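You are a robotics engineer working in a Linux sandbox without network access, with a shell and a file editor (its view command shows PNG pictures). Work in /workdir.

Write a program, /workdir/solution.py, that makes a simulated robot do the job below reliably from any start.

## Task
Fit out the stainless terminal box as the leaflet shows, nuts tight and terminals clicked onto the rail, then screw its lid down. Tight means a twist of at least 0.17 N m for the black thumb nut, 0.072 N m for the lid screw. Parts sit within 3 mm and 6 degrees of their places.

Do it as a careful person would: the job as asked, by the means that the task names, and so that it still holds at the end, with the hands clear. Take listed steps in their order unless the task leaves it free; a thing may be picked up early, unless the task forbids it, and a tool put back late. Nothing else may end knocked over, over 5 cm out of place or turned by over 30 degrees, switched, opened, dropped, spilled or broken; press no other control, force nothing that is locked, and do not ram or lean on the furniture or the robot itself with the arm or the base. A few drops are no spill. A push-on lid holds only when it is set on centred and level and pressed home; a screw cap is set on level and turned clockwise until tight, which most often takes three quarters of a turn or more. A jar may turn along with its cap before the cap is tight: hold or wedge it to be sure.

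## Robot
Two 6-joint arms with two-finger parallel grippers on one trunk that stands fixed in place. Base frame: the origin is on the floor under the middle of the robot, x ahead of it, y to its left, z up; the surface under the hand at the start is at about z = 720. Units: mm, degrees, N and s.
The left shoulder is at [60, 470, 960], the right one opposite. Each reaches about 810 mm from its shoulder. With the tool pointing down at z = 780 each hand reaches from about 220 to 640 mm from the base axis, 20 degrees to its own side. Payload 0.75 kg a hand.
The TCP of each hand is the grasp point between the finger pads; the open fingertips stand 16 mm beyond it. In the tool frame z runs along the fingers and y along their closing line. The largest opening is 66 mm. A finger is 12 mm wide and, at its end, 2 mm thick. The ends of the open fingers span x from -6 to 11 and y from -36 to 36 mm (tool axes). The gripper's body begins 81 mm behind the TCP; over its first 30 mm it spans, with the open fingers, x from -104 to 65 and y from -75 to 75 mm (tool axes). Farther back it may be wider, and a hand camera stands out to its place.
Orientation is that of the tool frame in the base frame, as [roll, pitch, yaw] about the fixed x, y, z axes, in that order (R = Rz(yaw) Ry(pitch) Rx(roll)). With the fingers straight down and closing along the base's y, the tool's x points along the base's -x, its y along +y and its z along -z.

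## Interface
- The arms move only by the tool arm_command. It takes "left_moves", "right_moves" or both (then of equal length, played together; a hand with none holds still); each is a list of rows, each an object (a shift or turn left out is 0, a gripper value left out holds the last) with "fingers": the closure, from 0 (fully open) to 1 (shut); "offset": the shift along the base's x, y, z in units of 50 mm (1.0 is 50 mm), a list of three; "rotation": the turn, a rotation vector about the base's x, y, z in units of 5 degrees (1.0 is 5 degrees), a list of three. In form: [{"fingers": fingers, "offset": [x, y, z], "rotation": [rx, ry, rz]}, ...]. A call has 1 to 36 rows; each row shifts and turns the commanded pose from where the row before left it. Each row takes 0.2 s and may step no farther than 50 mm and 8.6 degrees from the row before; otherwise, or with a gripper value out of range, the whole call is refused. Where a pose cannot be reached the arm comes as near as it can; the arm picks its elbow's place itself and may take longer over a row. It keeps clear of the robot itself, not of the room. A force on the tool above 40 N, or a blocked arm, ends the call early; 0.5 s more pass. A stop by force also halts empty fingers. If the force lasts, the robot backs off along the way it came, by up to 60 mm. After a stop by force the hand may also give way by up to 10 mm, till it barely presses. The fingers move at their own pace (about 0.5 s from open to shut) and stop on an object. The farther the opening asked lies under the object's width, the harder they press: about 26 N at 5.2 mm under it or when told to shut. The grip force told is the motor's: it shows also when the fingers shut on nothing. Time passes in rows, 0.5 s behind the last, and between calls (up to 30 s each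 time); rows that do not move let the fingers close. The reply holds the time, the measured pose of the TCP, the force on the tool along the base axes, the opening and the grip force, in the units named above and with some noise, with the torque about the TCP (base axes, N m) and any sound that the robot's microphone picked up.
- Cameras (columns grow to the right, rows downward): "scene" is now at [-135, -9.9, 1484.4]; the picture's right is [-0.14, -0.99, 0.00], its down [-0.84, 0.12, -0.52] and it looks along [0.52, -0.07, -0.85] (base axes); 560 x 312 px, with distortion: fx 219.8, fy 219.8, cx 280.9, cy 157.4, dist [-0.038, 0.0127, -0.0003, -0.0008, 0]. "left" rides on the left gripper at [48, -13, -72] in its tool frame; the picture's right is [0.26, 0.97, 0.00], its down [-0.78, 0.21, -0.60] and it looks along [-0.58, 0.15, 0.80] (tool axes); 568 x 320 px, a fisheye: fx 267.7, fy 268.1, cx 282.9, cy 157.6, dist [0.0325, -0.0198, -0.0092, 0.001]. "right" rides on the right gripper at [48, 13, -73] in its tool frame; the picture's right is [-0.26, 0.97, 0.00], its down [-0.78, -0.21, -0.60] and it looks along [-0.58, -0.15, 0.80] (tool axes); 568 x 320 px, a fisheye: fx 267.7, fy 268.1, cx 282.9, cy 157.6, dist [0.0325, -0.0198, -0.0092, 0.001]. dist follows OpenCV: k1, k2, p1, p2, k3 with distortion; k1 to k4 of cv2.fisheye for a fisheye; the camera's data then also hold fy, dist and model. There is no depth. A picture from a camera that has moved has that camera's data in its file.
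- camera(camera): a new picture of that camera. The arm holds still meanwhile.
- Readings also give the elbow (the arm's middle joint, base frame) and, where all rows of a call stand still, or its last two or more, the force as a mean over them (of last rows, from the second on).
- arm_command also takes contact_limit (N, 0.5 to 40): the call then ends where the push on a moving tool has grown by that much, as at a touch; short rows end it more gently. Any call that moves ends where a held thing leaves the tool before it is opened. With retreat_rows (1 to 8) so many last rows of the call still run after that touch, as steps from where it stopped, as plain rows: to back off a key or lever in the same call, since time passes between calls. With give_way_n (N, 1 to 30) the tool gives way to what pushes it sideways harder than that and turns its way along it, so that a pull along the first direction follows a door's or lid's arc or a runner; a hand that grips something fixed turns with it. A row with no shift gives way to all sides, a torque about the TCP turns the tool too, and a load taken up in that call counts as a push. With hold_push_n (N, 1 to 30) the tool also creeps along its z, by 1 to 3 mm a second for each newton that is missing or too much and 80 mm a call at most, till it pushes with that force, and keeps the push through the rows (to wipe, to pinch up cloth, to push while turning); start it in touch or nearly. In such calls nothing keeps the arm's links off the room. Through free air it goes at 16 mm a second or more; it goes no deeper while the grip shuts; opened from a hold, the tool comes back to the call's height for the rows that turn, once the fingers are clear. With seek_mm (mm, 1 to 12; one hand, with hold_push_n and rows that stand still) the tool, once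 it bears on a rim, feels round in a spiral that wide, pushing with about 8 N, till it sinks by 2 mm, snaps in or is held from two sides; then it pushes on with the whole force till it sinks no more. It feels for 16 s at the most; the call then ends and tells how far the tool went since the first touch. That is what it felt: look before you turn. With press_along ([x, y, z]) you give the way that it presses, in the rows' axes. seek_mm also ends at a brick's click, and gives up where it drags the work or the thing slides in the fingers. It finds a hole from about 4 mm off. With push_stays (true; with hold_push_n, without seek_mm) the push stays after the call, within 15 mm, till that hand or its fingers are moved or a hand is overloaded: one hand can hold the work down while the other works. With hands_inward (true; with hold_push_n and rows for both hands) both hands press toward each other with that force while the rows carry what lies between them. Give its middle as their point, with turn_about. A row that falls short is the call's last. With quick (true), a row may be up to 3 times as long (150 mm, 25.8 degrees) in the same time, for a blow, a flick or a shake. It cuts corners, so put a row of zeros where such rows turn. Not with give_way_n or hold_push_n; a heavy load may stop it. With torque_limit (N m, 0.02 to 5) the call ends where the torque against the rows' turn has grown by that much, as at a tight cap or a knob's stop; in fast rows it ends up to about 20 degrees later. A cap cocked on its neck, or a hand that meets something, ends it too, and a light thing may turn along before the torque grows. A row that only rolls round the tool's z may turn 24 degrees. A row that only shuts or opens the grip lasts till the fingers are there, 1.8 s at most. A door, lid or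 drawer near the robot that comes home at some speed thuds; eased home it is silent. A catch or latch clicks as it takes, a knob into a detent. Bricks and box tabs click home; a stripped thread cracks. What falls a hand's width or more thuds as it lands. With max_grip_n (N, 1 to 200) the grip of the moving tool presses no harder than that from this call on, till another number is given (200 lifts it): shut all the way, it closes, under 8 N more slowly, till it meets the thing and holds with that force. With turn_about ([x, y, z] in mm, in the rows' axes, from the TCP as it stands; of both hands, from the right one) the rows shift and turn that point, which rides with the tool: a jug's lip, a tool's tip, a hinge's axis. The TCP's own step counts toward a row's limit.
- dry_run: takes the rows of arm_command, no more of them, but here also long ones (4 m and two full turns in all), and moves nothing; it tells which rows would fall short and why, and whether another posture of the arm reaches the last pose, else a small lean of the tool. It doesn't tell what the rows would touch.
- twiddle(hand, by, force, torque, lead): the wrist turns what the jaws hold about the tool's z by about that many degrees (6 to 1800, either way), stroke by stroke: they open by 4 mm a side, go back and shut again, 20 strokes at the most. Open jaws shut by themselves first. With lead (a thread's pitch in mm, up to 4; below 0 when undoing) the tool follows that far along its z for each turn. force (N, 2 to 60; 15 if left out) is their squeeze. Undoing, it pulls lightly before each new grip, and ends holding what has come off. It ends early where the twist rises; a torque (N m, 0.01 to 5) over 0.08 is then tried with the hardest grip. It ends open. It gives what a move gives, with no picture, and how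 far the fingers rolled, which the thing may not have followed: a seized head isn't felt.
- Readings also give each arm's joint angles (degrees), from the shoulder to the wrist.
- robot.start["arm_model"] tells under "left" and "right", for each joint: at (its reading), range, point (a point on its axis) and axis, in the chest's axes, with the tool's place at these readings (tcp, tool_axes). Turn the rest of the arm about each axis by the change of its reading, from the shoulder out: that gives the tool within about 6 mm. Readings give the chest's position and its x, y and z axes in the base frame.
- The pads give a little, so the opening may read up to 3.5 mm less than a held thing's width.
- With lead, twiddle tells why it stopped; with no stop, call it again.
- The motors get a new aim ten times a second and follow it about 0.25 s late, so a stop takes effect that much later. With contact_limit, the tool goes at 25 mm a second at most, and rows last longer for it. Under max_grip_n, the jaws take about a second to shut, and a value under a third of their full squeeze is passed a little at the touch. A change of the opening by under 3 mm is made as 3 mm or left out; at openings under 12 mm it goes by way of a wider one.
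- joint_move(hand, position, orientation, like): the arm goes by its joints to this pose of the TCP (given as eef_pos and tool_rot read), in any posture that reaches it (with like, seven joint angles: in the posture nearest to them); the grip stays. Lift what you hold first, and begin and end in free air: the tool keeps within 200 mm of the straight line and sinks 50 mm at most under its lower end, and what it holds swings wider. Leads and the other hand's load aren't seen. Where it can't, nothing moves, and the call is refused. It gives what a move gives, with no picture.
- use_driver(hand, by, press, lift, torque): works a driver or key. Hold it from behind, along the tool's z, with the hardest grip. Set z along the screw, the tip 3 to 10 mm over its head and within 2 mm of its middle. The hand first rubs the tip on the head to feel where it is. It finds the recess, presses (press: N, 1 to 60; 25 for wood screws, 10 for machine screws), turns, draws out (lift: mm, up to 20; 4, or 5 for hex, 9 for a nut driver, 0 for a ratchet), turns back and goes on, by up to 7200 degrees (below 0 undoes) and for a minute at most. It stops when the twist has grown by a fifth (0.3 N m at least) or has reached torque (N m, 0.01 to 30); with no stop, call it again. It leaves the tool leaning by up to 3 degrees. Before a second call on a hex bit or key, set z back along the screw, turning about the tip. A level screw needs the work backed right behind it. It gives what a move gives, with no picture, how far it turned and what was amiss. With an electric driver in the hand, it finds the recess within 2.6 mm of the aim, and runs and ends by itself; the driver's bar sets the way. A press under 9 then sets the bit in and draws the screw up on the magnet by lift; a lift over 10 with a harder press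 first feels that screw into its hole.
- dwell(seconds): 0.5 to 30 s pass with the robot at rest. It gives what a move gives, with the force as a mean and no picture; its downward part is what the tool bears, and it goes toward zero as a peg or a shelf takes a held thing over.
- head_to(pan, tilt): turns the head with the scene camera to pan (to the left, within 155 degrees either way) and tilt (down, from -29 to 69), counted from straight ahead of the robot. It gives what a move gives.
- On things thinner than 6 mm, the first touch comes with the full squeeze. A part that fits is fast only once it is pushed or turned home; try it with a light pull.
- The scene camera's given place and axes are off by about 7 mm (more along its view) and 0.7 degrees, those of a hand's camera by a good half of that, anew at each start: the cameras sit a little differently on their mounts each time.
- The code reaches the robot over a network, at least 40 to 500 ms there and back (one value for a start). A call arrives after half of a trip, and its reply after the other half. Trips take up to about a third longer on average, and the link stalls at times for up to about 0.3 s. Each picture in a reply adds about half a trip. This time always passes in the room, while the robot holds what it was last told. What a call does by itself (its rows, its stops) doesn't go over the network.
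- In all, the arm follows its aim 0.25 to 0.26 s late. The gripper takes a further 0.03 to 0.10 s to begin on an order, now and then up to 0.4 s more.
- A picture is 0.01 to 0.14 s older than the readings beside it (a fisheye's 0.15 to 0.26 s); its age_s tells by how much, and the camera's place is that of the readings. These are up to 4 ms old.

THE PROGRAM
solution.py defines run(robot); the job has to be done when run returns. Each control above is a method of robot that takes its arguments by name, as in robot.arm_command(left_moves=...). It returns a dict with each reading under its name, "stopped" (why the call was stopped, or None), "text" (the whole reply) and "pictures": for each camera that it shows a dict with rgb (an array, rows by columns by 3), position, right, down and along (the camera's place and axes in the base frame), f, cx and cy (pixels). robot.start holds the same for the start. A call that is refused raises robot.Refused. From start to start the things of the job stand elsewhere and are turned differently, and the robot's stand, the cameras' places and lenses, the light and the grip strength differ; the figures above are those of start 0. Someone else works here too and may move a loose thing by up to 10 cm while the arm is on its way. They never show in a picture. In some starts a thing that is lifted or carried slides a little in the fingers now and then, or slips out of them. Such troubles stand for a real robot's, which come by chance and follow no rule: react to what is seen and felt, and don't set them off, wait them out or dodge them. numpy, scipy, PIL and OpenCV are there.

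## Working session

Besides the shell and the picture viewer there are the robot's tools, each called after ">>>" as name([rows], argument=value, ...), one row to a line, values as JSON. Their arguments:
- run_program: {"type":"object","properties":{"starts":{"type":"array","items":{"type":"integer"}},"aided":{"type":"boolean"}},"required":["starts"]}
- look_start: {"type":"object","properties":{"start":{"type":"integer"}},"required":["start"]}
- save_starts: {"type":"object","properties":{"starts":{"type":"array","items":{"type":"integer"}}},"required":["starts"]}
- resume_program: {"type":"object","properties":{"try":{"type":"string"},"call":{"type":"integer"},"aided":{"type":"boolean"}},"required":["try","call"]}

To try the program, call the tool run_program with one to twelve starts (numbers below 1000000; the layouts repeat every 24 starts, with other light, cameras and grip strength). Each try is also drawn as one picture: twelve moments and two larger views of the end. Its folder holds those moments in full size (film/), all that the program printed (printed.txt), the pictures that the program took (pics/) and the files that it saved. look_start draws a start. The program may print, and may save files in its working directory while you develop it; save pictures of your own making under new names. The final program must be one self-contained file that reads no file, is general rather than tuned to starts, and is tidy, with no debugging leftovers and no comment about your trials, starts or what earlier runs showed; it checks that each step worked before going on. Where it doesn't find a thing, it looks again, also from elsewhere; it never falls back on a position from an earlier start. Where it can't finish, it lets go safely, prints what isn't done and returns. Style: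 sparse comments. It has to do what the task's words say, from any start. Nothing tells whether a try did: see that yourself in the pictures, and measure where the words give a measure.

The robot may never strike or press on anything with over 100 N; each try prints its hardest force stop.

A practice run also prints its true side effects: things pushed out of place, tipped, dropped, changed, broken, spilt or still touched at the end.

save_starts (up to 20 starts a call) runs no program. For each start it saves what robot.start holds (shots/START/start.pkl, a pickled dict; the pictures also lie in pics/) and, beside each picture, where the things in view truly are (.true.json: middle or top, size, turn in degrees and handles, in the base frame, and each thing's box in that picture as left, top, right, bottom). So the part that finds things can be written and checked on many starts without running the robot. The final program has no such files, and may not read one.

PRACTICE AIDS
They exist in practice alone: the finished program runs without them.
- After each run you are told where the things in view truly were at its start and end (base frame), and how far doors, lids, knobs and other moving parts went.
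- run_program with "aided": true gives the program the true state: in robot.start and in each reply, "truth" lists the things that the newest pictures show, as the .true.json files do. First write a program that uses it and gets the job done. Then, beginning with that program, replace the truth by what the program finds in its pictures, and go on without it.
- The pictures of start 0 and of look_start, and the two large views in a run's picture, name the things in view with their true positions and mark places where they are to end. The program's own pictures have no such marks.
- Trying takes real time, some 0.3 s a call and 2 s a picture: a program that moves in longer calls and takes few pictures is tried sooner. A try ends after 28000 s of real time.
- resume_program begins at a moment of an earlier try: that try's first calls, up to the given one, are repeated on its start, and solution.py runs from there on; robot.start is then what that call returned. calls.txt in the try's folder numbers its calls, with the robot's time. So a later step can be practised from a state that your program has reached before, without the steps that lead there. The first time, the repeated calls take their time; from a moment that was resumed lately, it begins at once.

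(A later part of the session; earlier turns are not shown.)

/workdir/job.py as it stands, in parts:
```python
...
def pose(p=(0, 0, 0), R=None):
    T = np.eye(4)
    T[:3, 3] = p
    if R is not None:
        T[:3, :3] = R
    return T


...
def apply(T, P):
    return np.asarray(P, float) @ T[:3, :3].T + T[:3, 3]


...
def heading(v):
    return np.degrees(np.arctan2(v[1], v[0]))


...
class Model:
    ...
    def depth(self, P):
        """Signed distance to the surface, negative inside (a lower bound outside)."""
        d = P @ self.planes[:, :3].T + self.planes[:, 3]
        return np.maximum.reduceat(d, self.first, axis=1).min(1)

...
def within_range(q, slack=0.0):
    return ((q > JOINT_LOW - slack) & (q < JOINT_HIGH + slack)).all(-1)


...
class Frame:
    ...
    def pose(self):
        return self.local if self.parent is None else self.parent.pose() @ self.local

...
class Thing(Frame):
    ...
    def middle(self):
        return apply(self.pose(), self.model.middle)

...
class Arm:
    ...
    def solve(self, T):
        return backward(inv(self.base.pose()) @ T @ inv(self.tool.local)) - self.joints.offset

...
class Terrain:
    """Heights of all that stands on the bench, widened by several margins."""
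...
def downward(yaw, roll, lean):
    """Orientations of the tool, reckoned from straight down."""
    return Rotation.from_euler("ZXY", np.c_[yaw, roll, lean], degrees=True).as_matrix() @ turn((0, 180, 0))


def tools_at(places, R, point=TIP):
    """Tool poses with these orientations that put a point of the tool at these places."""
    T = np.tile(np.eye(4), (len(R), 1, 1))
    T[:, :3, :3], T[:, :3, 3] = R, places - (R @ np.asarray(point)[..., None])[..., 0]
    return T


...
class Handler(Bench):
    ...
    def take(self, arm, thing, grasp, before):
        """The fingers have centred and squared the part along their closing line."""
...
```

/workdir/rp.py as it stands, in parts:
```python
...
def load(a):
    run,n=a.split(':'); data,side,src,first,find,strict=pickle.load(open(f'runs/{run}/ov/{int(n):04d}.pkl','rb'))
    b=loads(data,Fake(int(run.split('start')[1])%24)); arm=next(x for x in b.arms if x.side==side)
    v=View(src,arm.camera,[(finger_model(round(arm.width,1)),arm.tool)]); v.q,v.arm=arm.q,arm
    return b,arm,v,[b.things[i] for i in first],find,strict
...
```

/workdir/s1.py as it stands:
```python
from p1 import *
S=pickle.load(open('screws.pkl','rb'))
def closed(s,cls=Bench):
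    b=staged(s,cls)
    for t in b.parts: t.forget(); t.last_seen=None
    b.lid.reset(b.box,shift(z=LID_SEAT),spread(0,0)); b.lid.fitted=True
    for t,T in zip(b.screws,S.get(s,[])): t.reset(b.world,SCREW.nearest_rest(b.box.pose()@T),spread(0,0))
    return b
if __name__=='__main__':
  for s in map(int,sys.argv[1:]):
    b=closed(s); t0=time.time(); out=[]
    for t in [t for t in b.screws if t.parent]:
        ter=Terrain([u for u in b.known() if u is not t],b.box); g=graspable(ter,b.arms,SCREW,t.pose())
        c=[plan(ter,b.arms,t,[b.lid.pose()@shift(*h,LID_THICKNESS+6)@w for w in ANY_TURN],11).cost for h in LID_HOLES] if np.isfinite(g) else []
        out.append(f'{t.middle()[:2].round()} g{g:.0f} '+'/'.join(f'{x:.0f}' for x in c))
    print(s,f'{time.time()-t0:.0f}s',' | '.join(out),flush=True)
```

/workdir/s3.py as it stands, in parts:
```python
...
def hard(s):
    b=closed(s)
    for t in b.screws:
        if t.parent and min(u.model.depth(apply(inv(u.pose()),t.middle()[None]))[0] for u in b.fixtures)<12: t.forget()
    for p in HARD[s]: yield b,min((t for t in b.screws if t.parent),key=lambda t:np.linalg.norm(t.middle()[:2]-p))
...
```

```bash
cd /workdir && cat p1.py | head -40; cat > s4.py <<'E'
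from s3 import *
rnd=np.random.default_rng(0); n=150000
def exact(b,arm,T,o,things,m=(0,1,3)):
    P=Terrain.POINTS+np.outer(Terrain.SLIDE*o,EY); W=apply(T,P); out={}
    for u in things:
        out[str(u)]=(u.model.depth(apply(inv(u.pose()),W))-np.take(m,Terrain.CLASS)).min()
    out['table']=(W[Terrain.CLASS>0,2]-720).min()
    return out
for s in (6,8,21,11,2):
    for b,t in hard(s):
        if s in(8,2) and t.middle()[0] in (354,587): continue
        print(s,'screw',t.middle().round(),'axis yaw',round(heading(t.pose()[:3,2])),'box',b.box.pose()[:2,3].round(),'leaflet',b.leaflet.pose()[:2,3].round(),round(heading(b.leaflet.pose()[:3,0])))
        head=apply(t.pose(),(0,0,2))*(1,1,0)+TABLE*EZ
        yaw,roll,lean=(rnd.uniform(-1,1,(n,3))*(180,45,62)).T; R=downward(yaw,roll,lean)
        T=tools_at(head+np.outer(1*np.abs(R[:,2,1])+.3,EZ),R,TIP-5*np.outer(np.sign(R[:,2,0]),EX))
        for a in b.arms:
            q=a.solve(T); k=np.flatnonzero(within_range(q))[:2500]
            if not len(k): continue
            res=[exact(b,a,T[i],16,b.fixtures+[b.lid]) for i in k]; c=np.array([min(r.values()) for r in res]); r=np.degrees(np.arcsin(np.abs(R[k,2,1])))
            for lim in (6,20,45):
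                if (r<lim).any():
                    j=np.where(r<lim,c,-99).argmax(); i=k[j]
                    print('  ',a.side,'roll<',lim,f'clear {c[j]:.1f} yaw {yaw[i]:.0f} roll {roll[i]:.0f} lean {lean[i]:.0f} q',q[i].round(),{x:round(y) for x,y in res[j].items() if y<25})
E
timeout 550 python s4.py
```

```text
from dev import *
import sys
BOXES={0:(465,-50),1:(465,-100),2:(415,-100),5:(515,50),8:(465,-50),9:(465,-50),13:(565,-100),15:(515,-100),23:(515,-100),16:(415,100),17:(415,0),22:(415,0),21:(515,-50)}
BOXES.update({k:(465,50) for k in (3,4,6,7,10,12)}); BOXES.update({k:(465,0) for k in (11,14,18,19,20)})
LEAF=pickle.load(open('/workdir/leaf.pkl','rb'))
import os; BIG=os.environ.get('BIG')
def staged(s,cls=Bench):
    b=cls(Fake(s)); x,y=BOXES[s%24]; Z=spread(0,0)
    b.box.reset(b.world,shift(x,y,TABLE)@spin(z=-90),Z); b.leaflet.reset(b.world,shift(x,y,0)@LEAF.get(s%24,shift(240,0,TABLE)),Z)
    b.strip.reset(b.world,shift(x+80,y-265,TABLE)@spin(z=-90),Z); b.stand.reset(b.world,shift(x,y-385,TABLE),Z)
    for t in truth(s):
        n=NAME.get(t['name'],t['name']); c=[u for u in b.parts if str(u)==n and u.parent is None]
        if c:
            u=c[0]; rest=u.kind.rests[1 if u.kind is TERMINAL and t['tilt']<45 else 0]
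            u.reset(b.world,shift(*t['centre'][:2],TABLE)@spin(z=t['yaw'])@rest,Z)
    return b
def seats(b):
    yield b.plate,shift(z=22)@spin(x=7)
    yield b.rail,shift(z=12)
    for n,(x,y) in zip(b.nuts,STUDS): yield n,shift(x,y,13.5)
    for i,t in enumerate(b.terminals): yield t,shift(-52+13*i,0,22)
    for e,x in zip(b.entries,NOTCHES): yield e,shift(x,-76.25,39.5)
    yield b.lid,shift(z=64.5)
if __name__=='__main__':
  for s in map(int,sys.argv[1:]):
    b=staged(s); t0=time.time(); out=[]
    for th,L in seats(b):
        if th.parent is None: continue
        if BIG and th.kind.mass<.05: th.local=b.box.pose()@L; continue
        goals=[b.box.pose()@L@w for w in th.kind.twins]; txt=''
        for n in range(4):
            ter=Terrain([t for t in b.known() if t is not th],b.box)
            m=plan(ter,b.arms,th,goals,5)
            if not np.isfinite(m.cost): txt+='FAIL'+str(th.middle()[:2].round()); break
            A=th.pose()@m.twin@m.grasp.tool; P=goals[m.place] if m.final else m.place; B=P@m.grasp.tool
            txt+=(f'[{m.cost:.0f}]' if n==0 else '')+f"{m.arm.side[0].upper()}{'' if m.grasp.square else '*'}{np.degrees(np.arcsin(A[2,0])):.0f}>{np.degrees(np.arcsin(B[2,0])):.0f} "
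            th.local=P
            if m.final: break
        th.local=goals[0] if th is not b.plate else b.box.pose()@shift(z=9)
        if "FAIL" in txt or "*" in txt or th.kind.mass>.05: out.append(str(th)[:3]+txt.strip())
6 screw [626.  68. 723.] axis yaw -156 box [465.  50.] leaflet [698.  34.] -10
   left roll< 6 clear -2.6 yaw -63 roll 5 lean -50 q [-30.  65.  59. -69.  24.  93.] {'box': -3, 'lid': -2, 'table': 3}
   left roll< 20 clear -0.7 yaw -40 roll -18 lean -38 q [-30.  69.  47. -39.  34.  31.] {'box': 0, 'lid': -1, 'table': 11}
   left roll< 45 clear -0.6 yaw -32 roll -37 lean -41 q [-26.  69.  53. -69.  34.  44.] {'box': -1, 'lid': 1, 'table': 1}
8 screw [ 354. -149.  723.] axis yaw -55 box [465. -50.] leaflet [696. -97.] -4
   right roll< 6 clear 9.9 yaw 3 roll -2 lean -47 q [ 65.  40. 119. -95.  41. 148.] {'box': 11, 'table': 10}
   right roll< 20 clear 10.4 yaw -1 roll -10 lean -40 q [ 64.  40. 111. -71.  43. 122.] {'box': 10, 'table': 14}
   right roll< 45 clear 10.7 yaw -99 roll 33 lean -0 q [  61.   37.  114.  -65.   35. -143.] {'box': 11, 'lid': 22, 'table': 12}
   left roll< 6 clear 7.3 yaw -41 roll 0 lean -48 q [-71.  67.  54.  58.  27. -76.] {'box': 7, 'lid': 9, 'table': 9}
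   left roll< 20 clear 9.5 yaw -76 roll 20 lean -36 q [-68.  67.  50.  25.  27.  -4.] {'box': 10, 'lid': 12, 'table': 11}
   left roll< 45 clear 10.0 yaw -77 roll 22 lean -33 q [-69.  68.  45.  26.  32.  -4.] {'box': 10, 'lid': 15, 'table': 11}
8 screw [568.   9. 723.] axis yaw -92 box [465. -50.] leaflet [696. -97.] -4
   right roll< 6 clear -4.0 yaw 41 roll 0 lean -40 q [43. 65. 53. -4. 22.  5.] {'box': -2, 'lid': -4, 'table': 18}
   right roll< 20 clear -4.0 yaw 41 roll 0 lean -40 q [43. 65. 53. -4. 22.  5.] {'box': -2, 'lid': -4, 'table': 18}
   right roll< 45 clear -4.0 yaw 41 roll 0 lean -40 q [43. 65. 53. -4. 22.  5.] {'box': -2, 'lid': -4, 'table': 18}
   left roll< 6 clear -3.4 yaw -72 roll 1 lean -54 q [-34.  67.  56. -75.  31.  98.] {'box': -3, 'lid': -3, 'table': -1}
   left roll< 20 clear -3.4 yaw -72 roll 1 lean -54 q [-34.  67.  56. -75.  31.  98.] {'box': -3, 'lid': -3, 'table': -1}
   left roll< 45 clear -3.4 yaw -72 roll 1 lean -54 q [-34.  67.  56. -75.  31.  98.] {'box': -3, 'lid': -3, 'table': -1}
21 screw [639. -87. 723.] axis yaw 8 box [515. -50.] leaflet [ 729. -137.] 0
   right roll< 6 clear -3.0 yaw 53 roll -0 lean -55 q [ 27.  67.  58.  82.  21. -97.] {'box': -3, 'screw strip': 22, 'lid': -2, 'table': -2}
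   right roll< 20 clear -3.0 yaw 53 roll -0 lean -55 q [ 27.  67.  58.  82.  21. -97.] {'box': -3, 'screw strip': 22, 'lid': -2, 'table': -2}
   right roll< 45 clear -3.0 yaw 53 roll -0 lean -55 q [ 27.  67.  58.  82.  21. -97.] {'box': -3, 'screw strip': 22, 'lid': -2, 'table': -2}
11 screw [602.  91. 723.] axis yaw 178 box [465.   0.] leaflet [659.   8.] -5
   left roll< 6 clear 6.1 yaw -80 roll -1 lean -48 q [-24.  67.  54. -59.  46.  94.] {'box': 9, 'lid': 6, 'table': 9}
   left roll< 20 clear 6.1 yaw -80 roll -1 lean -48 q [-24.  67.  54. -59.  46.  94.] {'box': 9, 'lid': 6, 'table': 9}
   left roll< 45 clear 9.3 yaw -160 roll 33 lean -9 q [-27.  68.  45. -37.  53. 155.] {'box': 10, 'lid': 9, 'table': 11}
2 screw [ 587. -139.  723.] axis yaw 106 box [ 415. -100.] leaflet [660. -81.] -5
   right roll< 6 clear 15.1 yaw 94 roll 0 lean -40 q [ 21.  68.  47.  45.  60. -94.] {'box': 19, 'leaflet': 20, 'lid': 15, 'table': 17}
   right roll< 20 clear 19.6 yaw 52 roll 12 lean -19 q [ 27.  68.  40.  21.  61. -32.] {'lid': 21, 'table': 20}
   right roll< 45 clear 19.6 yaw 52 roll 12 lean -19 q [ 27.  68.  40.  21.  61. -32.] {'lid': 21, 'table': 20}
2 screw [ 193. -461.  723.] axis yaw 107 box [ 415. -100.] leaflet [660. -81.] -5
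   right roll< 6 clear 21.2 yaw -17 roll -1 lean 23 q [ -1.  22. 149.  10.  32.   6.] {'table': 21}
   right roll< 20 clear 21.2 yaw -17 roll -1 lean 23 q [ -1.  22. 149.  10.  32.   6.] {'table': 21}
   right roll< 45 clear 21.2 yaw -17 roll -1 lean 23 q [ -1.  22. 149.  10.  32.   6.] {'table': 21}
```

```bash
cd /workdir && cat > s5.py <<'E'
from s3 import *
rnd=np.random.default_rng(0)
def clear(b,T,o,things):
    P=Terrain.POINTS+(Terrain.SLIDE*o[:,None])[...,None]*EY; W=P@np.swapaxes(T[:,:3,:3],1,2)+T[:,None,:3,3]
    B=apply(inv(b.box.pose()),W); x,y,z=np.abs(B[...,0]),np.abs(B[...,1]),B[...,2]
    def bx(a,c,h): d=np.stack([x-a,y-c,z-h],-1); return np.linalg.norm(np.maximum(d,0),axis=-1)+np.minimum(d.max(-1),0)
    d=np.minimum(bx(120,75,73.5),np.maximum(bx(132.5,87.5,13.2),np.maximum(90.4-x,45.4-y)))
    d=np.minimum(d,np.where(Terrain.CLASS>0,z,99))
    L=apply(inv(b.leaflet.pose()),W); d=np.minimum(d,np.maximum(-L[...,0]*.848+L[...,2]*.53,np.abs(L[...,1])-210))
    return d.min(1),d.argmin(1)
for s in (6,8,21):
    for b,t in hard(s):
        if t.middle()[0]<400: continue
        print(s,'screw',t.middle().round())
        for mode,rl in (('pinch',8),('pinch',25),('push',60)):
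          for a in b.arms:
            lo=np.array([-180,-rl,-68,-15,0,-1.]); hi=np.array([180,rl,68,2,66,1.])
            X=rnd.uniform(lo,hi,(150000,6))
            for it in range(5):
                R=downward(*X[:,:3].T); o=X[:,4] if mode=='push' else 15+0*X[:,4]
                at=apply(t.pose(),np.outer(X[:,3],EZ))*(1,1,0)+TABLE*EZ
                if mode=='push': T=tools_at(at+2*EZ,R,TIP-5*np.outer(np.sign(R[:,2,0]),EX)-np.outer(np.sign(R[:,2,1])*(o/2+.5),EY))
                else: T=tools_at(at+np.outer((o/2+1)*np.abs(R[:,2,1])+.3,EZ),R,TIP-5*np.outer(np.sign(R[:,2,0]),EX))
                q=a.solve(T); k=np.flatnonzero(within_range(q))[:4000]
                if not len(k): break
                c,w=clear(b,T[k],o[k],None); j=np.argsort(-c)[:40]; best=(c[j[0]],X[k[j[0]]],q[k[j[0]]],w[j[0]])
                X=np.clip(np.repeat(X[k[j]],150,0)+rnd.normal(size=(len(j)*150,6))*(hi-lo)*.03/(it+1),lo,hi); X[0]=best[1]
            else: print('  ',mode,rl,a.side,f'clear {best[0]:.1f}',best[1][:5].round(),'q',best[2].round(),Terrain.POINTS[best[3]].round())
E
timeout 550 python s5.py
```

```text
6 screw [626.  68. 723.]
   pinch 8 left clear 0.8 [-49.  -8. -42. -14.  63.] q [-29.  69.  46. -37.  32.  42.] [ 16. -75. -76.]
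   pinch 25 left clear 2.4 [-50. -13. -46. -15.  34.] q [-28.  69.  48. -52.  31.  55.] [ 66. -28. -92.]
   push 60 left clear 14.0 [-43.   0. -39. -15.  64.] q [-30.  69.  44. -16.  29.  24.] [ 16. -75. -98.]
8 screw [568.   9. 723.]
   pinch 8 right clear -23.3 [ 81.  -8. -45.   2.  49.] q [ 35.  69.  47.  49.  36. -83.] [ 22.  30. -56.]
   pinch 8 left clear -10.3 [106.   6.  47. -14.  17.] q [ -32.   69.   50.  -56.   40. -103.] [-17.  26. -43.]
   pinch 25 right clear -20.9 [-174.  -25.   21.    2.   26.] q [  41.   69.   42.   11.   39. -148.] [-113.   21.  -95.]
   pinch 25 left clear -8.3 [173.  25.  16. -15.   3.] q [-38.  69.  41. -17.  45. 155.] [-24.   7. -55.]
   push 60 right clear -18.0 [-170.  -32.   21.    2.   45.] q [  40.   69.   42.   25.   36. -160.] [-28.  54. -76.]
   push 60 left clear 1.5 [168.  50.  17. -10.  59.] q [ -33.   68.   49.  -64.   40. -166.] [-24.  -7. -55.]
21 screw [639. -87. 723.]
   pinch 8 right clear -13.3 [-134.   -8.   38.   -5.   49.] q [ 28.  69.  45.  31.  35. 144.] [-22. -30. -56.]
   pinch 25 right clear -10.5 [-147.  -24.   33.  -13.   31.] q [ 26.  69.  46.  40.  39. 155.] [-22. -30. -56.]
   push 60 right clear -8.7 [168. -45.  14.  -1.  59.] q [  28.   69.   45.   44.   32. -165.] [-28.  54. -76.]
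```

```bash
cd /workdir && tail -qn1 runs/018_*/printed.txt runs/017_*/printed.txt; grep -h "calls" runs/018_*/printed.txt | head -0; grep -E "STEP start_screw|lower|wiggle|GAUGE|STRADDLE|TROUBLE|DONE start" runs/018_start16/log.txt | sed -n 1,60p | cut -c1-150; python - <<'E'
import pickle
d=pickle.load(open('/workdir/shots/0/start.pkl','rb'))
print(d['arm_model']['right']['range'])
E
```

```text
calls 370 pics 124 robot 1093s real 1501s cpu 254s
calls 245 pics 57 robot 721s real 1149s cpu 261s
calls 345 pics 54 robot 870s real 1500s cpu 114s
calls 273 pics 36 robot 806s real 1146s cpu 92s
calls 352 pics 60 robot 862s real 1501s cpu 146s
calls 358 pics 64 robot 886s real 1502s cpu 117s
calls 75 pics 23 robot 174s real 314s cpu 58s
calls 475 pics 36 robot 1060s real 1500s cpu 91s
calls 436 pics 50 robot 979s real 1501s cpu 129s
calls 179 pics 38 robot 437s real 734s cpu 80s
calls 448 pics 107 robot 1123s real 1501s cpu 259s
calls 181 pics 38 robot 382s real 662s cpu 65s
calls 438 pics 73 robot 951s real 1150s cpu 114s
calls 210 pics 29 robot 742s real 1012s cpu 66s
calls 271 pics 29 robot 903s real 1156s cpu 74s
calls 523 pics 89 robot 975s real 1151s cpu 133s
calls 380 pics 33 robot 976s real 1151s cpu 68s
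calls 326 pics 34 robot 831s real 1039s cpu 66s
calls 260 pics 43 robot 652s real 1007s cpu 69s
calls 290 pics 33 robot 764s real 1158s cpu 69s
calls 362 pics 32 robot 842s real 1151s cpu 65s
calls 498 pics 89 robot 983s real 1152s cpu 130s
calls 247 pics 30 robot 739s real 1084s cpu 62s
66 202   lower to 4.0: True h 2.8 [-0.3 0.6 2.8 -0.0 0.2 0.0]
67 203   lower to 0.0: True h 0.7 [-0.1 0.0 0.7 -0.1 0.2 0.1]
73 210 STEP start_screw (-108, 63)
83 228   STRADDLE corner 0.7 screw in tool [-0.4 -0.1 0.0 0.2 -1.1 0.2]
105 264   STRADDLE corner 0.6 screw in tool [0.7 -0.4 -0.1 -0.6 -0.9 0.3]
109 270   GAUGE [-0.1 0.0 0.5 -0.8 -5.5 -0.5] like None insert lean 40
120 290   lower to 8.0: False h 11.2 [1.8 -0.9 11.2 0.0 0.4 0.1]
121 294   wiggle (1.8, 1.0, 2, array([0., 0., 0., 0., 0., 0.])): h 8.5 [-0.9 0.4 8.5 0.2 0.4 0.2]
121 294   lower to 8.0: True h 8.5 [-0.9 0.4 8.5 0.2 0.4 0.2]
123 296   lower to 0.0: True h -0.4 [1.0 0.3 -0.4 0.1 -0.4 0.2]
126 300 DONE start_screw (-108, 63) lags [-0.12 0.24 -0.08 -0.14 0.12 0.05] [0.02 0.11 -0.07 0.03 -0.04 -0.02]
126 300 STEP start_screw (108, -63)
137 328   STRADDLE corner 0.6 screw in tool [-0.1 -0.5 0.4 0.6 -0.8 -0.4]
141 337   GAUGE [-1.5 -0.0 0.9 -2.0 -0.8 -1.6] like 1.135543704032898 insert lean 50
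152 360   lower to 8.0: False h 11.4 [0.9 2.0 11.4 0.2 0.4 0.0]
153 364   wiggle (1.8, 1.0, 2, array([0., 0., 0., 0., 0., 0.])): h 11.6 [0.3 0.1 11.6 0.1 0.0 -0.2]
156 368   lower to 8.0: False h 11.3 [0.8 1.7 11.3 0.8 -0.2 -0.0]
157 374   wiggle (3.5, 1.0, 3, array([0., 0., 0., 0., 0., 0.])): h 8.4 [-0.5 -3.0 8.4 -0.1 0.0 -0.2]
157 374   lower to 8.0: True h 8.4 [-0.5 -3.0 8.4 -0.1 0.0 -0.2]
159 376   lower to 0.0: True h 0.0 [1.2 0.0 0.0 1.2 -1.2 -0.3]
162 380 DONE start_screw (108, -63) lags [-0.08 0.18 -0.08 -0.04 0.04 -0.15] [-0.13 0.08 -0.10 0.16 0.03 -0.02]
164 382 STEP start_screw (108, 63)
176 404   STRADDLE corner 0.0 screw in tool [-0.5 -0.1 -1.2 0.2 -0.3 0.3]
195 446   STRADDLE corner 1.3 screw in tool [-0.8 -1.4 0.7 1.1 1.1 -0.6]
200 461   GAUGE [-0.0 0.4 0.7 -1.5 -1.8 0.8] like 1.0960301160812378 insert lean -45
208 478   lower to 8.0: True h 5.6 [0.5 -0.1 5.6 -0.1 0.8 -0.3]
209 479   lower to 0.0: True h -0.6 [0.4 -0.1 -0.6 -0.3 0.8 -0.1]
212 484 DONE start_screw (108, 63) lags [-0.08 0.26 -0.15 0.11 0.11 -0.04] [-0.13 0.08 -0.10 0.16 0.03 -0.02]
212 484 STEP start_screw (-108, -63)
223 500   STRADDLE corner -0.1 screw in tool [-0.2 -0.4 0.3 -0.1 0.0 -0.3]
244 532   STRADDLE corner 0.5 screw in tool [0.3 -0.8 0.0 0.8 -2.1 -0.2]
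248 540   GAUGE [-1.3 0.1 0.8 -1.2 -6.7 -1.2] like 1.1323331594467163 insert lean 50
255 552   lower to 8.0: True h 7.6 [-0.7 0.4 7.6 0.3 0.3 0.4]
259 557   lower to 0.0: False h 5.8 [0.4 1.4 5.8 0.7 -0.3 0.4]
260 561   wiggle (1.5, 1.0, 2, array([0., 0., 0., 0., 0., 0.])): h 2.1 [-0.0 -1.8 2.1 -0.5 0.3 -0.3]
261 562   lower to 0.0: True h -1.9 [-0.4 -0.9 -1.9 0.0 0.3 -0.3]
264 566 DONE start_screw (-108, -63) lags [-0.01 0.41 -0.34 0.35 0.14 -0.19] [-0.13 0.08 -0.10 0.16 0.03 -0.02]
[[-175.0, 175.0], [-104.0, 70.0], [0.0, 0.0], [2.0, 178.0], [-175.0, 175.0], [-105.0, 126.0], [-175.0, 175.0]]
```

```bash
cd /workdir && for s in 4 9 17 0 7 10 14 1; do echo "== $s"; awk '/STEP start_screw/{p=1} p' runs/018_start$s/log.txt | grep -E "STEP|lower|wiggle|GAUGE|TROUBLE|DONE|STROKE" | sed -E 's/array\(\[[^]]*\]\)//; s/lags.*//' | cut -c1-100 | head -24; done
```

```text
== 4
73 227 STEP start_screw (-108, 63)
108 314   GAUGE [-0.5 -0.1 0.1 1.1 -5.6 1.1] like 1.1920515298843384 insert lean 50
117 330   lower to 8.0: False h 11.6 [1.8 -0.5 11.6 -0.5 -0.5 0.1]
118 335   wiggle (1.8, 1.0, 2, ): h 9.1 [-0.1 1.4 9.1 0.3 -0.0 -0.0]
120 337   lower to 8.0: True h 5.7 [0.8 1.0 5.7 0.7 -0.5 0.2]
121 338   lower to 0.0: True h 0.5 [0.7 1.0 0.5 0.2 -0.6 0.2]
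124 343 DONE start_screw (-108, 63) 
124 343 STEP start_screw (108, -63)
138 373   GAUGE [-0.6 -0.1 -0.3 -0.1 -8.1 -0.1] like 1.0269932746887207 insert lean 50
149 393   lower to 8.0: False h 11.5 [1.2 1.3 11.5 0.5 0.4 0.1]
150 397   wiggle (1.8, 1.0, 2, ): h 11.6 [0.1 -0.7 11.6 0.0 0.5 -0.4]
153 401   lower to 8.0: False h 11.3 [1.1 0.5 11.3 0.8 -0.3 -0.2]
154 407   wiggle (3.5, 1.0, 3, ): h 11.7 [-0.6 -1.0 11.7 -0.1 0.0 -0.1]
157 411   lower to 8.0: False h 11.3 [0.4 1.0 11.3 0.4 -0.2 -0.3]
157 411 TROUBLE in insert : the lid screw does not go in
160 415 TROUBLE in recover : no room for the lid screw
161 416 TROUBLE in recover : no room for the lid screw
162 417 TROUBLE in recover : no room for the lid screw
163 418 TROUBLE in recover : no room for the lid screw
164 420 TROUBLE in recover : no room for the lid screw
165 421 TROUBLE in recover : no room for the lid screw
166 422 TROUBLE in recover : no room for the lid screw
167 423 TROUBLE in recover : no room for the lid screw
168 424 TROUBLE in recover : no room for the lid screw
== 9
74 200 STEP start_screw (-108, 63)
106 268   GAUGE [-2.1 0.4 0.3 -0.1 -5.1 -0.1] like None insert lean 40
117 282   lower to 8.0: False h 10.1 [1.4 -0.8 10.1 -0.4 -0.7 0.4]
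118 286   wiggle (1.8, 1.0, 2, ): h 9.8 [0.7 -0.1 9.8 -0.2 -0.0 0.1]
121 289   lower to 8.0: False h 9.4 [1.5 -0.7 9.4 0.0 -0.3 0.4]
122 294   wiggle (3.5, 1.0, 3, ): h 3.7 [-1.1 2.3 3.7 0.6 0.4 -0.1]
122 294   lower to 8.0: True h 3.7 [-1.1 2.3 3.7 0.6 0.4 -0.1]
123 295   lower to 0.0: True h -2.1 [-0.8 1.4 -2.1 -0.1 -0.1 -0.1]
126 299 DONE start_screw (-108, 63) 
126 299 STEP start_screw (108, -63)
141 326   GAUGE [-0.9 0.2 1.0 -1.9 -4.9 1.0] like 1.0531466007232666 insert lean -45
151 346   lower to 8.0: False h 11.4 [0.9 0.7 11.4 0.5 0.0 0.1]
152 350   wiggle (1.8, 1.0, 2, ): h 11.3 [-0.6 -0.4 11.3 -0.1 -0.1 -0.1]
155 353   lower to 8.0: False h 11.2 [-0.1 0.7 11.2 0.5 -0.2 0.1]
156 359   wiggle (3.5, 1.0, 3, ): h 12.1 [-1.5 -0.4 12.1 -0.1 -0.1 -0.1]
159 362   lower to 8.0: False h 11.1 [-0.2 1.0 11.1 0.4 -0.5 -0.0]
159 362 TROUBLE in insert : the lid screw does not go in
162 365 TROUBLE in recover : no room for the lid screw
163 366 TROUBLE in recover : no room for the lid screw
164 367 TROUBLE in recover : no room for the lid screw
165 368 TROUBLE in recover : no room for the lid screw
166 369 TROUBLE in recover : no room for the lid screw
167 369 TROUBLE in recover : no room for the lid screw
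168 370 TROUBLE in recover : no room for the lid screw
== 17
75 174 STEP start_screw (-108, 63)
75 174 STEP start_screw (-108, 63)
75 174 STEP start_screw (-108, 63)
75 174 STEP start_screw (108, -63)
75 174 STEP start_screw (108, -63)
75 174 STEP start_screw (108, -63)
75 174 STEP start_screw (108, 63)
75 174 STEP start_screw (108, 63)
75 174 STEP start_screw (108, 63)
75 174 STEP start_screw (-108, -63)
75 174 STEP start_screw (-108, -63)
75 174 STEP start_screw (-108, -63)
75 174 STEP tighten_screw (-108, 63)
75 174 STEP start_screw (-108, 63)
75 174 STEP tighten_screw (-108, 63)
75 174 STEP start_screw (-108, 63)
75 174 STEP tighten_screw (-108, 63)
75 174 STEP start_screw (-108, 63)
75 174 STEP tighten_screw (108, -63)
75 174 STEP start_screw (108, -63)
75 174 STEP tighten_screw (108, -63)
75 174 STEP start_screw (108, -63)
75 174 STEP tighten_screw (108, -63)
75 174 STEP start_screw (108, -63)
== 0
323 1001 STEP start_screw (-108, 63)
361 1080   GAUGE [-1.8 0.1 0.3 -0.4 -5.1 -0.2] like 1.0943927764892578 insert lean 50
369 1092   lower to 8.0: True h 5.6 [-0.4 0.0 5.6 0.7 0.1 -0.1]
370 1093   lower to 0.0: True h -0.7 [-0.7 -0.0 -0.7 0.7 0.1 -0.2]
== 7
247 674 STEP start_screw (-108, 63)
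338 844   GAUGE [-3.2 -0.3 1.4 -0.2 7.3 -0.1] like None insert lean 40
345 858   lower to 8.0: True h 4.7 [-1.3 0.5 4.7 0.5 0.3 0.2]
346 859   lower to 0.0: True h -1.2 [-1.0 -0.0 -1.2 0.3 -0.1 -0.0]
349 863 DONE start_screw (-108, 63) 
349 863 STEP start_screw (108, -63)
352 877 TROUBLE in pick : the lid screw is not where it was
352 877 STEP start_screw (108, -63)
354 885 TROUBLE in pick : the lid screw is not where it was
354 885 STEP start_screw (108, -63)
356 891 TROUBLE in pick : the lid screw is not where it was
356 891 STEP start_screw (108, 63)
358 898 TROUBLE in pick : the lid screw is not where it was
358 898 STEP start_screw (108, 63)
360 904 TROUBLE in pick : the lid screw is not where it was
360 904 STEP start_screw (108, 63)
362 910 TROUBLE in pick : the lid screw is not where it was
362 910 STEP start_screw (-108, -63)
364 917 TROUBLE in pick : the lid screw is not where it was
364 917 STEP start_screw (-108, -63)
366 924 TROUBLE in pick : the lid screw is not where it was
366 924 STEP start_screw (-108, -63)
368 931 TROUBLE in pick : the lid screw is not where it was
368 931 STEP tighten_screw (-108, 63)
== 10
142 365 STEP start_screw (-108, 63)
160 401   GAUGE [-0.6 0.1 0.5 1.0 -0.9 0.6] like None insert lean 40
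169 415   lower to 8.0: True h 6.4 [-0.2 0.3 6.4 0.3 0.8 0.2]
171 417   lower to 0.0: True h -0.9 [0.3 -0.6 -0.9 -0.1 0.6 0.1]
174 421 DONE start_screw (-108, 63) 
174 421 STEP start_screw (108, -63)
190 457   GAUGE [-0.8 -0.2 0.8 0.5 -7.3 0.2] like 1.0276743173599243 insert lean 40
200 474   lower to 8.0: False h 9.8 [0.4 0.4 9.8 0.7 -0.5 -0.1]
201 478   wiggle (1.8, 1.0, 2, ): h 10.0 [-0.3 -1.5 10.0 -0.3 0.3 -0.4]
204 482   lower to 8.0: False h 9.7 [1.0 0.5 9.7 -0.2 -0.4 -0.0]
205 487   wiggle (3.5, 1.0, 3, ): h 7.5 [-0.9 -1.1 7.5 -0.7 0.1 0.0]
205 487   lower to 8.0: True h 7.5 [-0.9 -1.1 7.5 -0.7 0.1 0.0]
208 491   lower to 0.0: False h 6.7 [1.7 0.9 6.7 0.2 -0.1 0.2]
209 495   wiggle (1.5, 1.0, 2, ): h 4.0 [-0.8 -0.6 4.0 -0.6 0.2 -0.2]
210 496   lower to 0.0: True h -1.2 [-0.7 0.1 -1.2 -0.5 0.0 -0.2]
213 501 DONE start_screw (108, -63) 
215 504 STEP start_screw (108, 63)
245 557   GAUGE [-2.0 -0.1 -0.2 -2.4 -3.9 -2.0] like 1.1242525577545166 insert lean 50
256 578   lower to 8.0: False h 10.6 [0.9 0.1 10.6 0.6 -0.8 -0.6]
257 582   wiggle (1.8, 1.0, 2, ): h 10.8 [0.9 0.2 10.8 0.1 0.0 -0.2]
260 585   lower to 8.0: False h 10.6 [2.1 1.2 10.6 0.5 -0.1 -0.4]
261 591   wiggle (3.5, 1.0, 3, ): h 7.0 [-0.5 -2.2 7.0 -0.2 0.4 -0.4]
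261 591   lower to 8.0: True h 7.0 [-0.5 -2.2 7.0 -0.2 0.4 -0.4]
262 592   lower to 0.0: True h -0.2 [0.6 -1.8 -0.2 0.5 -0.1 -0.5]
== 14
117 263 STEP start_screw (-108, 63)
120 276 TROUBLE in pick : the lid screw is not where it was
122 279 STEP start_screw (-108, 63)
134 295 TROUBLE in go : no free way for the arm
137 298 TROUBLE in go : no free way for the arm
147 316 STEP start_screw (108, -63)
179 367   GAUGE [-0.9 0.2 -0.7 0.2 4.4 0.0] like 1.0641018152236938 insert lean 50
189 380   lower to 8.0: True h 7.3 [0.8 0.4 7.3 0.1 -0.3 -0.3]
191 382   lower to 0.0: True h -0.5 [0.8 0.3 -0.5 0.0 -0.2 -0.2]
194 386 DONE start_screw (108, -63) 
194 386 STEP start_screw (108, 63)
210 412 TROUBLE in go : no free way for the arm
213 416 TROUBLE in go : no free way for the arm
222 433 STEP start_screw (108, 63)
254 485   GAUGE [1.6 -0.2 0.3 -0.3 8.0 -0.2] like 1.0658615827560425 insert lean 50
267 504   lower to 8.0: False h 9.8 [1.3 1.4 9.8 -0.3 0.3 -0.2]
268 508   wiggle (1.8, 1.0, 2, ): h 7.7 [-0.4 -0.7 7.7 -0.2 0.0 -0.1]
268 508   lower to 8.0: True h 7.7 [-0.4 -0.7 7.7 -0.2 0.0 -0.1]
270 510   lower to 0.0: True h -0.1 [0.7 0.8 -0.1 -0.1 -0.3 -0.2]
273 515 DONE start_screw (108, 63) 
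273 515 STEP start_screw (-108, -63)
273 515 STEP start_screw (-108, -63)
273 515 STEP start_screw (-108, -63)
273 515 STEP tighten_screw (-108, 63)
== 1
183 435 STEP start_screw (-108, 63)
187 458 TROUBLE in pick : the lid screw is not where it was
189 462 STEP start_screw (-108, 63)
191 468 TROUBLE in pick : the lid screw is not where it was
193 472 STEP start_screw (-108, 63)
195 479 TROUBLE in pick : the lid screw is not where it was
197 483 STEP start_screw (108, -63)
199 497 TROUBLE in pick : the lid screw is not where it was
199 497 STEP start_screw (108, -63)
201 506 TROUBLE in pick : the lid screw is not where it was
201 506 STEP start_screw (108, -63)
203 516 TROUBLE in pick : the lid screw is not where it was
203 516 STEP start_screw (108, 63)
205 527 TROUBLE in pick : the lid screw is not where it was
205 527 STEP start_screw (108, 63)
207 537 TROUBLE in pick : the lid screw is not where it was
207 537 STEP start_screw (108, 63)
209 547 TROUBLE in pick : the lid screw is not where it was
209 547 STEP start_screw (-108, -63)
211 559 TROUBLE in pick : the lid screw is not where it was
211 559 STEP start_screw (-108, -63)
213 570 TROUBLE in pick : the lid screw is not where it was
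213 570 STEP start_screw (-108, -63)
215 581 TROUBLE in pick : the lid screw is not where it was
```

```bash
cd /workdir && awk '$1>=122 && $1<=147' runs/018_start14/log.txt | grep -v TRUE | cut -c1-170; awk '$1>=194 && $1<=222' runs/018_start14/log.txt | grep -v TRUE | grep -E "PICK|go|SET|TROUBLE" | cut -c1-150;  tail -30 runs/018_start22/log.txt | grep -v TRUE| cut -c1-170
```

```text
122 279 STEP start_screw (-108, 63)
122 279  PICK lid screw [433 -457 723] right cost 20.9 lean 12 w 8 final False square True
123 286   go r [-5 22 120 19 37 100] [-3.9 1.8 -1.6 0.3 0.6 -0.0]
124 286   look r 0.4s fing 1.00/0/168 lid s 0.36/1/57 green 0.91/5/170 grey  0.91/3/153 
125 287    jaws 19.0 -> 18.9 0.0N
126 289    line [0.8 -1.1 0.0 0.2 -0.2 -0.0]
126 289    settle True [0.8 -1.1 0.0 0.2 -0.2 -0.0]
127 290    line [0.6 -0.4 0.2 -0.2 -0.1 -0.0]
128 290   look r 0.2s lid s 0.37/1/60 green 0.87/1/149 grey  0.91/1/142 
130 292    settle True [0.6 -0.1 -0.2 -0.2 -0.3 -0.1]
132 293   look r 0.2s lid s 0.39/3/61 green 0.92/2/141 grey  0.92/2/141 
132 293   STRADDLE corner 0.8 screw in tool [-1.1 -2.0 0.8 0.8 -0.3 -0.2]
133 294    jaws 0.0 -> 8.1 32.8N
134 295    line [-0.5 0.8 -0.6 0.1 -0.2 0.4]
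134 295  SET [338 -65 724] lean 12
134 295 TROUBLE in go : no free way for the arm
137 298    jaws 0.0 -> 8.1 32.8N
137 298  SET [250 -255 724] lean 12
137 298 TROUBLE in go : no free way for the arm
137 298 GAVE UP lid screw 1
140 302    jaws 0.0 -> 8.1 32.8N
140 302  SET [250 -255 724] lean 12
142 311   go r [42 21 128 13 43 32] [-0.3 1.7 -0.8 0.0 -0.2 0.2]
143 311   look r 0.4s lid s! 0.24/6/52 box 0.98/0/21 grey  0.98/1/59 grey  0.81/1/89 cable 0.86/4/172 thumb 0.83/3/104 inhand [-1.1 -0.0 0.7 0.0 -0.3 -0.0]
144 313    line [1.1 0.4 -0.9 -0.2 -0.0 -0.1]
144 313    settle True [1.1 0.4 -0.9 -0.2 -0.0 -0.1]
145 313    line [1.4 1.1 2.1 0.3 -0.2 -0.1]
146 314    jaws 19.0 -> 18.7 0.1N
147 316    line [1.9 0.7 2.0 0.3 -0.2 -0.1]
147 316 STEP start_screw (108, -63)
147 316  PICK lid screw [258 -254 723] right cost 17.0 lean 11 w 8 final False square True
194 386  PICK lid screw [506 -292 723] right cost 26.3 lean 27 w 8 final False square True
196 398   go r [32 32 105 -41 37 -89] [-2.6 2.1 -1.9 0.1 0.1 0.3]
210 412  SET [249 -255 724] lean 26
210 412 TROUBLE in go : no free way for the arm
213 416  SET [250 -258 724] lean 26
213 416 TROUBLE in go : no free way for the arm
216 419  SET [250 -258 724] lean 26
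217 427   go r [43 30 115 7 63 9] [-1.3 2.0 1.1 -0.0 0.4 0.2]
222 433  PICK lid screw [256 -255 723] right cost 20.1 lean 12 w 8 final False square True
434 977   lower to 4.0: True h 4.2 [-0.9 -0.4 4.2 -0.2 -0.2 -0.1]
436 979 workdir/harness.py", line 46, in w
    try: r=fn(self,*a,**k)
           ~~^^^^^^^^^^^^^
  File "/workdir/job.py", line 1936, in insert
    if self.work_down(arm, seat, max(to, seat.entry - 3.5), radii, aside) and self.work_down(arm, seat, to, (1.5, 3), aside, slack):
                                                                              ~~~~~~~~~~~~~~^^^^^^^^^^^^^^^^^^^^^^^^^^^^^^^^^^^^^^^
  File "/workdir/job.py", line 1925, in work_down
    self.lower(arm, seat, to, aside=aside)
    ~~~~~~~~~~^^^^^^^^^^^^^^^^^^^^^^^^^^^^
  File "/workdir/harness.py", line 46, in w
    try: r=fn(self,*a,**k)
           ~~^^^^^^^^^^^^^
  File "/workdir/job.py", line 1918, in lower
    arm.follow(np.linspace(arm.q, q, 3)[1:], push=np.outer((0.5, 1), -pushes[stuck] * EZ))
    ~~~~~~~~~~^^^^^^^^^^^^^^^^^^^^^^^^^^^^^^^^^^^^^^^^^^^^^^^^^^^^^^^^^^^^^^^^^^^^^^^^^^^^
  File "/workdir/job.py", line 668, in follow
    self.send(aims, [self.opening] * n + [opening] * (len(aims) - n), **options)
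    ~~~~~~~~~^^^^^^^^^^^^^^^^^^^^^^^^^^^^^^^^^^^^^^^^^^^^^^^^^^^^^^^^^^^^^^^^^^^
  File "/workdir/harness.py", line 74, in sd
    try: send(a,aims,*x,**k)
         ~~~~^^^^^^^^^^^^^^^
  File "/workdir/job.py", line 649, in send
    reply = self.robot.arm_command(**{self.side + "_moves": rows[i:i + 36]}, **options)
  File "/workdir/harness.py", line 15, in call
    if time.time()-T0>s.limit: raise SystemExit('time limit')
                               ^^^^^^^^^^^^^^^^^^^^^^^^^^^^^^
SystemExit: time limit

436 979 STATE 436 at the end
```

```bash
cd /workdir && grep -hE "left the|thud|TEXT" runs/01[5-8]_*/log.txt | sed -E 's/^[0-9]+ [0-9]+ +//; s/[-0-9.]+/N/g' | cut -c1-200 | sort | uniq -c | sort -rn | head -20; grep -E "left the|thud" runs/01[0-8]_*/log.txt | cut -c1-220 | head -20; grep -E "inhand" runs/01[78]_*/log.txt | sed -E 's/.*(runs[^:]*):([0-9]+) .*inhand \[(.*)\]/\1 \2 \3/' | awk '{if (($3>3||$3<-3)||($5>3||$5<-3)) print}' | awk '!s[$1]++' 
```

```text
     73 TEXT arm_command None stops so far: N, the hardest at N N
     19 TEXT arm_command None heard: snap
     10 TEXT arm_command stopped in row N (left hand): the torque grew by the amount asked; the commanded pose is now the measured one stopped in row N (left hand): the torque grew by the amount asked; the co
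      9 TEXT arm_command stopped in row N (right hand): the torque grew by the amount asked; the commanded pose is now the measured one stopped in row N (right hand): the torque grew by the amount asked; the 
      5 TROUBLE in tighten_screw : stopped in row N (left hand): the held thing left the tool; the commanded pose is now the measured one
      5 TEXT arm_command stopped in row N (left hand): the held thing left the tool; the commanded pose is now the measured one stopped in row N (left hand): the held thing left the tool; the commanded pose i
      2 TEXT joint_move None stops so far: N, the hardest at N N
      2 TEXT arm_command stopped in row N (left hand): the force on the tool passed its limit at N N (the readings are from after the stop); the commanded pose is now the measured one stops so far: N, the har
      2 GAVE UP tightening lid screw N stopped in row N (left hand): the held thing left the tool; the commanded pose is now the measured one
      1 TROUBLE in tighten_nut : stopped in row N (right hand): the held thing left the tool; the commanded pose is now the measured one
      1 TEXT arm_command stopped in row N (right hand): the held thing left the tool; the commanded pose is now the measured one stopped in row N (right hand): the held thing left the tool; the commanded pose
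runs/011_start7/log.txt:  62    177   TEXT arm_command stopped in row 1 (left hand): the held thing left the tool; the commanded pose is now the measured one left joints allow a turn about the tool's z of: [280.0, -60.0]
runs/011_start7/log.txt:  62    177 TROUBLE in go : stopped in row 1 (left hand): the held thing left the tool; the commanded pose is now the measured one
runs/011_start7/log.txt:job.Trouble: stopped in row 1 (left hand): the held thing left the tool; the commanded pose is now the measured one
runs/017_start16/log.txt:193 697   TEXT arm_command stopped in row 11 (left hand): the held thing left the tool; the commanded pose is now the measured one stopped in row 11 (left hand): the held thing left the tool; the
runs/017_start16/log.txt:193 697 TROUBLE in tighten_screw : stopped in row 11 (left hand): the held thing left the tool; the commanded pose is now the measured one
runs/017_start16/log.txt:210 742   TEXT arm_command stopped in row 22 (left hand): the held thing left the tool; the commanded pose is now the measured one stopped in row 22 (left hand): the held thing left the tool; the
runs/017_start16/log.txt:210 742 TROUBLE in tighten_screw : stopped in row 22 (left hand): the held thing left the tool; the commanded pose is now the measured one
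runs/017_start16/log.txt:210 742 GAVE UP tightening lid screw 1 stopped in row 22 (left hand): the held thing left the tool; the commanded pose is now the measured one
runs/017_start17/log.txt:214 634   TEXT arm_command stopped in row 24 (left hand): the held thing left the tool; the commanded pose is now the measured one stopped in row 24 (left hand): the held thing left the tool; the
runs/017_start17/log.txt:214 634 TROUBLE in tighten_screw : stopped in row 24 (left hand): the held thing left the tool; the commanded pose is now the measured one
runs/017_start9/log.txt:238 722   TEXT arm_command stopped in row 14 (left hand): the held thing left the tool; the commanded pose is now the measured one stopped in row 14 (left hand): the held thing left the tool; the 
runs/017_start9/log.txt:238 722 TROUBLE in tighten_screw : stopped in row 14 (left hand): the held thing left the tool; the commanded pose is now the measured one
runs/017_start9/log.txt:247 739   TEXT arm_command stopped in row 17 (left hand): the held thing left the tool; the commanded pose is now the measured one stopped in row 17 (left hand): the held thing left the tool; the 
runs/017_start9/log.txt:247 739 TROUBLE in tighten_screw : stopped in row 17 (left hand): the held thing left the tool; the commanded pose is now the measured one
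runs/017_start9/log.txt:247 739 GAVE UP tightening lid screw 1 stopped in row 17 (left hand): the held thing left the tool; the commanded pose is now the measured one
runs/018_start13/log.txt:245 747   TEXT arm_command stopped in row 11 (right hand): the held thing left the tool; the commanded pose is now the measured one stopped in row 11 (right hand): the held thing left the tool; t
runs/018_start13/log.txt:245 747 TROUBLE in tighten_nut : stopped in row 11 (right hand): the held thing left the tool; the commanded pose is now the measured one
runs/017_start11/log.txt 378 -4.8 -0.1 -3.4 -1.3 -1.9 0.6
runs/017_start18/log.txt 58 -1.3 -0.3 5.1 1.1 0.5 -0.0
runs/018_start16/log.txt 146 -3.1 0.0 1.0 -1.7 -3.9 -1.5
runs/018_start22/log.txt 83 -3.1 -0.2 -1.3 0.8 -0.8 -0.1
runs/018_start7/log.txt 76 8.9 4.2 5.9 9.5 5.9 -13.4
```

```bash
cd /workdir && for s in 16 17 9; do echo "== $s"; awk '/STEP tighten_screw/{p=1} p' runs/017_start$s/log.txt | grep -E "STEP|stroke|STROKE|TROUBLE" | cut -c1-125 | head -32; done; ls runs/017_start16; for s in 13 21 22; do echo "== $s";  grep -E "STEP tight|stroke|STROKE|TROUBLE" runs/018_start$s/log.txt | cut -c1-125 | tail -9; done
```

```text
== 16
92 248 STEP tighten_screw (-108, 63)
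92 248  STROKE left cost 0.8 span 180 lean 0
151 540 TROUBLE in tighten_screw : the lid screw does not get tight
151 540 STEP tighten_screw (-108, 63)
151 540  STROKE left cost 0.8 span 180 lean 0
193 697 TROUBLE in tighten_screw : stopped in row 11 (left hand): the held thing left the tool; the commanded pose is now the
196 700 STEP tighten_screw (-108, 63)
196 700  STROKE left cost 0.8 span 180 lean 0
210 742 TROUBLE in tighten_screw : stopped in row 22 (left hand): the held thing left the tool; the commanded pose is now the
== 17
160 331 STEP tighten_screw (-108, 63)
160 331  STROKE left cost 0.8 span 180 lean 0
210 623 TROUBLE in tighten_screw : the lid screw does not get tight
210 623 STEP tighten_screw (-108, 63)
210 623  STROKE left cost 0.8 span 180 lean 0
214 634 TROUBLE in tighten_screw : stopped in row 24 (left hand): the held thing left the tool; the commanded pose is now the
217 638 STEP tighten_screw (-108, 63)
217 638  STROKE left cost 0.8 span 180 lean 0
== 9
115 281 STEP tighten_screw (-108, 63)
115 281  STROKE left cost 1.6 span 120 lean -20
199 583 TROUBLE in tighten_screw : the lid screw does not get tight
201 585 STEP tighten_screw (-108, 63)
201 585  STROKE left cost 1.6 span 120 lean -20
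238 722 TROUBLE in tighten_screw : stopped in row 14 (left hand): the held thing left the tool; the commanded pose is now the
241 726 STEP tighten_screw (-108, 63)
241 726  STROKE left cost 1.6 span 120 lean -20
247 739 TROUBLE in tighten_screw : stopped in row 17 (left hand): the held thing left the tool; the commanded pose is now the
calls.txt
film
film.png
log.txt
ov
pics
printed.txt
rec.pkl
solution.py
state_44.pkl
state_67.pkl
state_92.pkl
== 13
239 727    stroke lim 0.40 (False, False) tw -0.238 Mz 0.240 lag6 1.03 w 11.1 at 13/13 low 34.7 back 35.7
243 740    stroke lim 0.40 (True, False) tw -0.150 Mz 0.150 lag6 0.85 w 22.7 at 13/13 low 35.2 back 34.9
245 747 TROUBLE in tighten_nut : stopped in row 11 (right hand): the held thing left the tool; the commanded pose is now the 
248 752 STEP tighten_nut (78, 0)
248 752  STROKE right cost 2.1 span 96 gcost 0.0 lean 0
257 773    stroke lim 0.15 (True, True) tw 0.330 Mz -0.330 lag6 78.30 w 21.4 at 2/13 low 34.6 back 31.9
264 784    stroke lim 0.20 (True, True) tw 0.340 Mz -0.340 lag6 78.09 w 21.6 at 2/13 low 33.8 back 35.0
269 793    stroke lim 0.30 (True, True) tw 0.141 Mz -0.140 lag6 76.78 w 21.6 at 3/13 low 34.7 back 34.5
272 804    stroke lim 0.40 (True, False) tw -0.150 Mz 0.150 lag6 0.50 w 22.7 at 13/13 low 34.0 back 34.6
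== 21
435 976    stroke lim 0.40 (True, False) tw -0.296 Mz 0.320 lag6 0.75 w 22.9 at 5/5 low 36.3 back 35.6
438 982    stroke lim 0.40 (True, False) tw -0.228 Mz 0.220 lag6 0.98 w 22.9 at 5/5 low 38.4 back 35.4
441 989    stroke lim 0.40 (True, False) tw -0.278 Mz 0.300 lag6 0.48 w 22.9 at 5/5 low 34.9 back 35.8
444 996    stroke lim 0.40 (True, False) tw -0.271 Mz 0.290 lag6 0.60 w 22.9 at 5/5 low 35.0 back 34.4
447 1002    stroke lim 0.40 (True, False) tw -0.276 Mz 0.320 lag6 0.74 w 23.0 at 5/5 low 33.9 back 35.1
450 1008    stroke lim 0.40 (True, False) tw -0.272 Mz 0.290 lag6 0.75 w 22.9 at 5/5 low 34.7 back 35.8
453 1015    stroke lim 0.40 (True, False) tw -0.282 Mz 0.290 lag6 0.81 w 23.0 at 5/5 low 34.8 back 35.5
456 1021    stroke lim 0.40 (True, False) tw -0.252 Mz 0.210 lag6 0.86 w 22.9 at 5/5 low 39.9 back 36.7
459 1026 STEP tighten_nut (78, 0)
== 22
349 794    stroke lim 0.20 (True, True) tw 0.102 Mz -0.100 lag6 37.94 w 21.9 at 2/7 low 36.5 back 37.0
354 801    stroke lim 0.30 (True, True) tw 0.283 Mz -0.300 lag6 38.26 w 21.5 at 2/7 low 36.9 back 36.1
359 809    stroke lim 0.40 (True, True) tw 0.092 Mz -0.090 lag6 29.59 w 21.7 at 3/7 low 35.1 back 35.3
362 813 STEP tighten_nut (78, 0)
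391 883 TROUBLE in fetch : the thumb nut cannot be brought to its place
393 893 STEP tighten_nut (78, 0)
393 893 TROUBLE in fetch : the thumb nut cannot be brought to its place
393 893 STEP tighten_nut (78, 0)
393 893 TROUBLE in fetch : the thumb nut cannot be brought to its place
```

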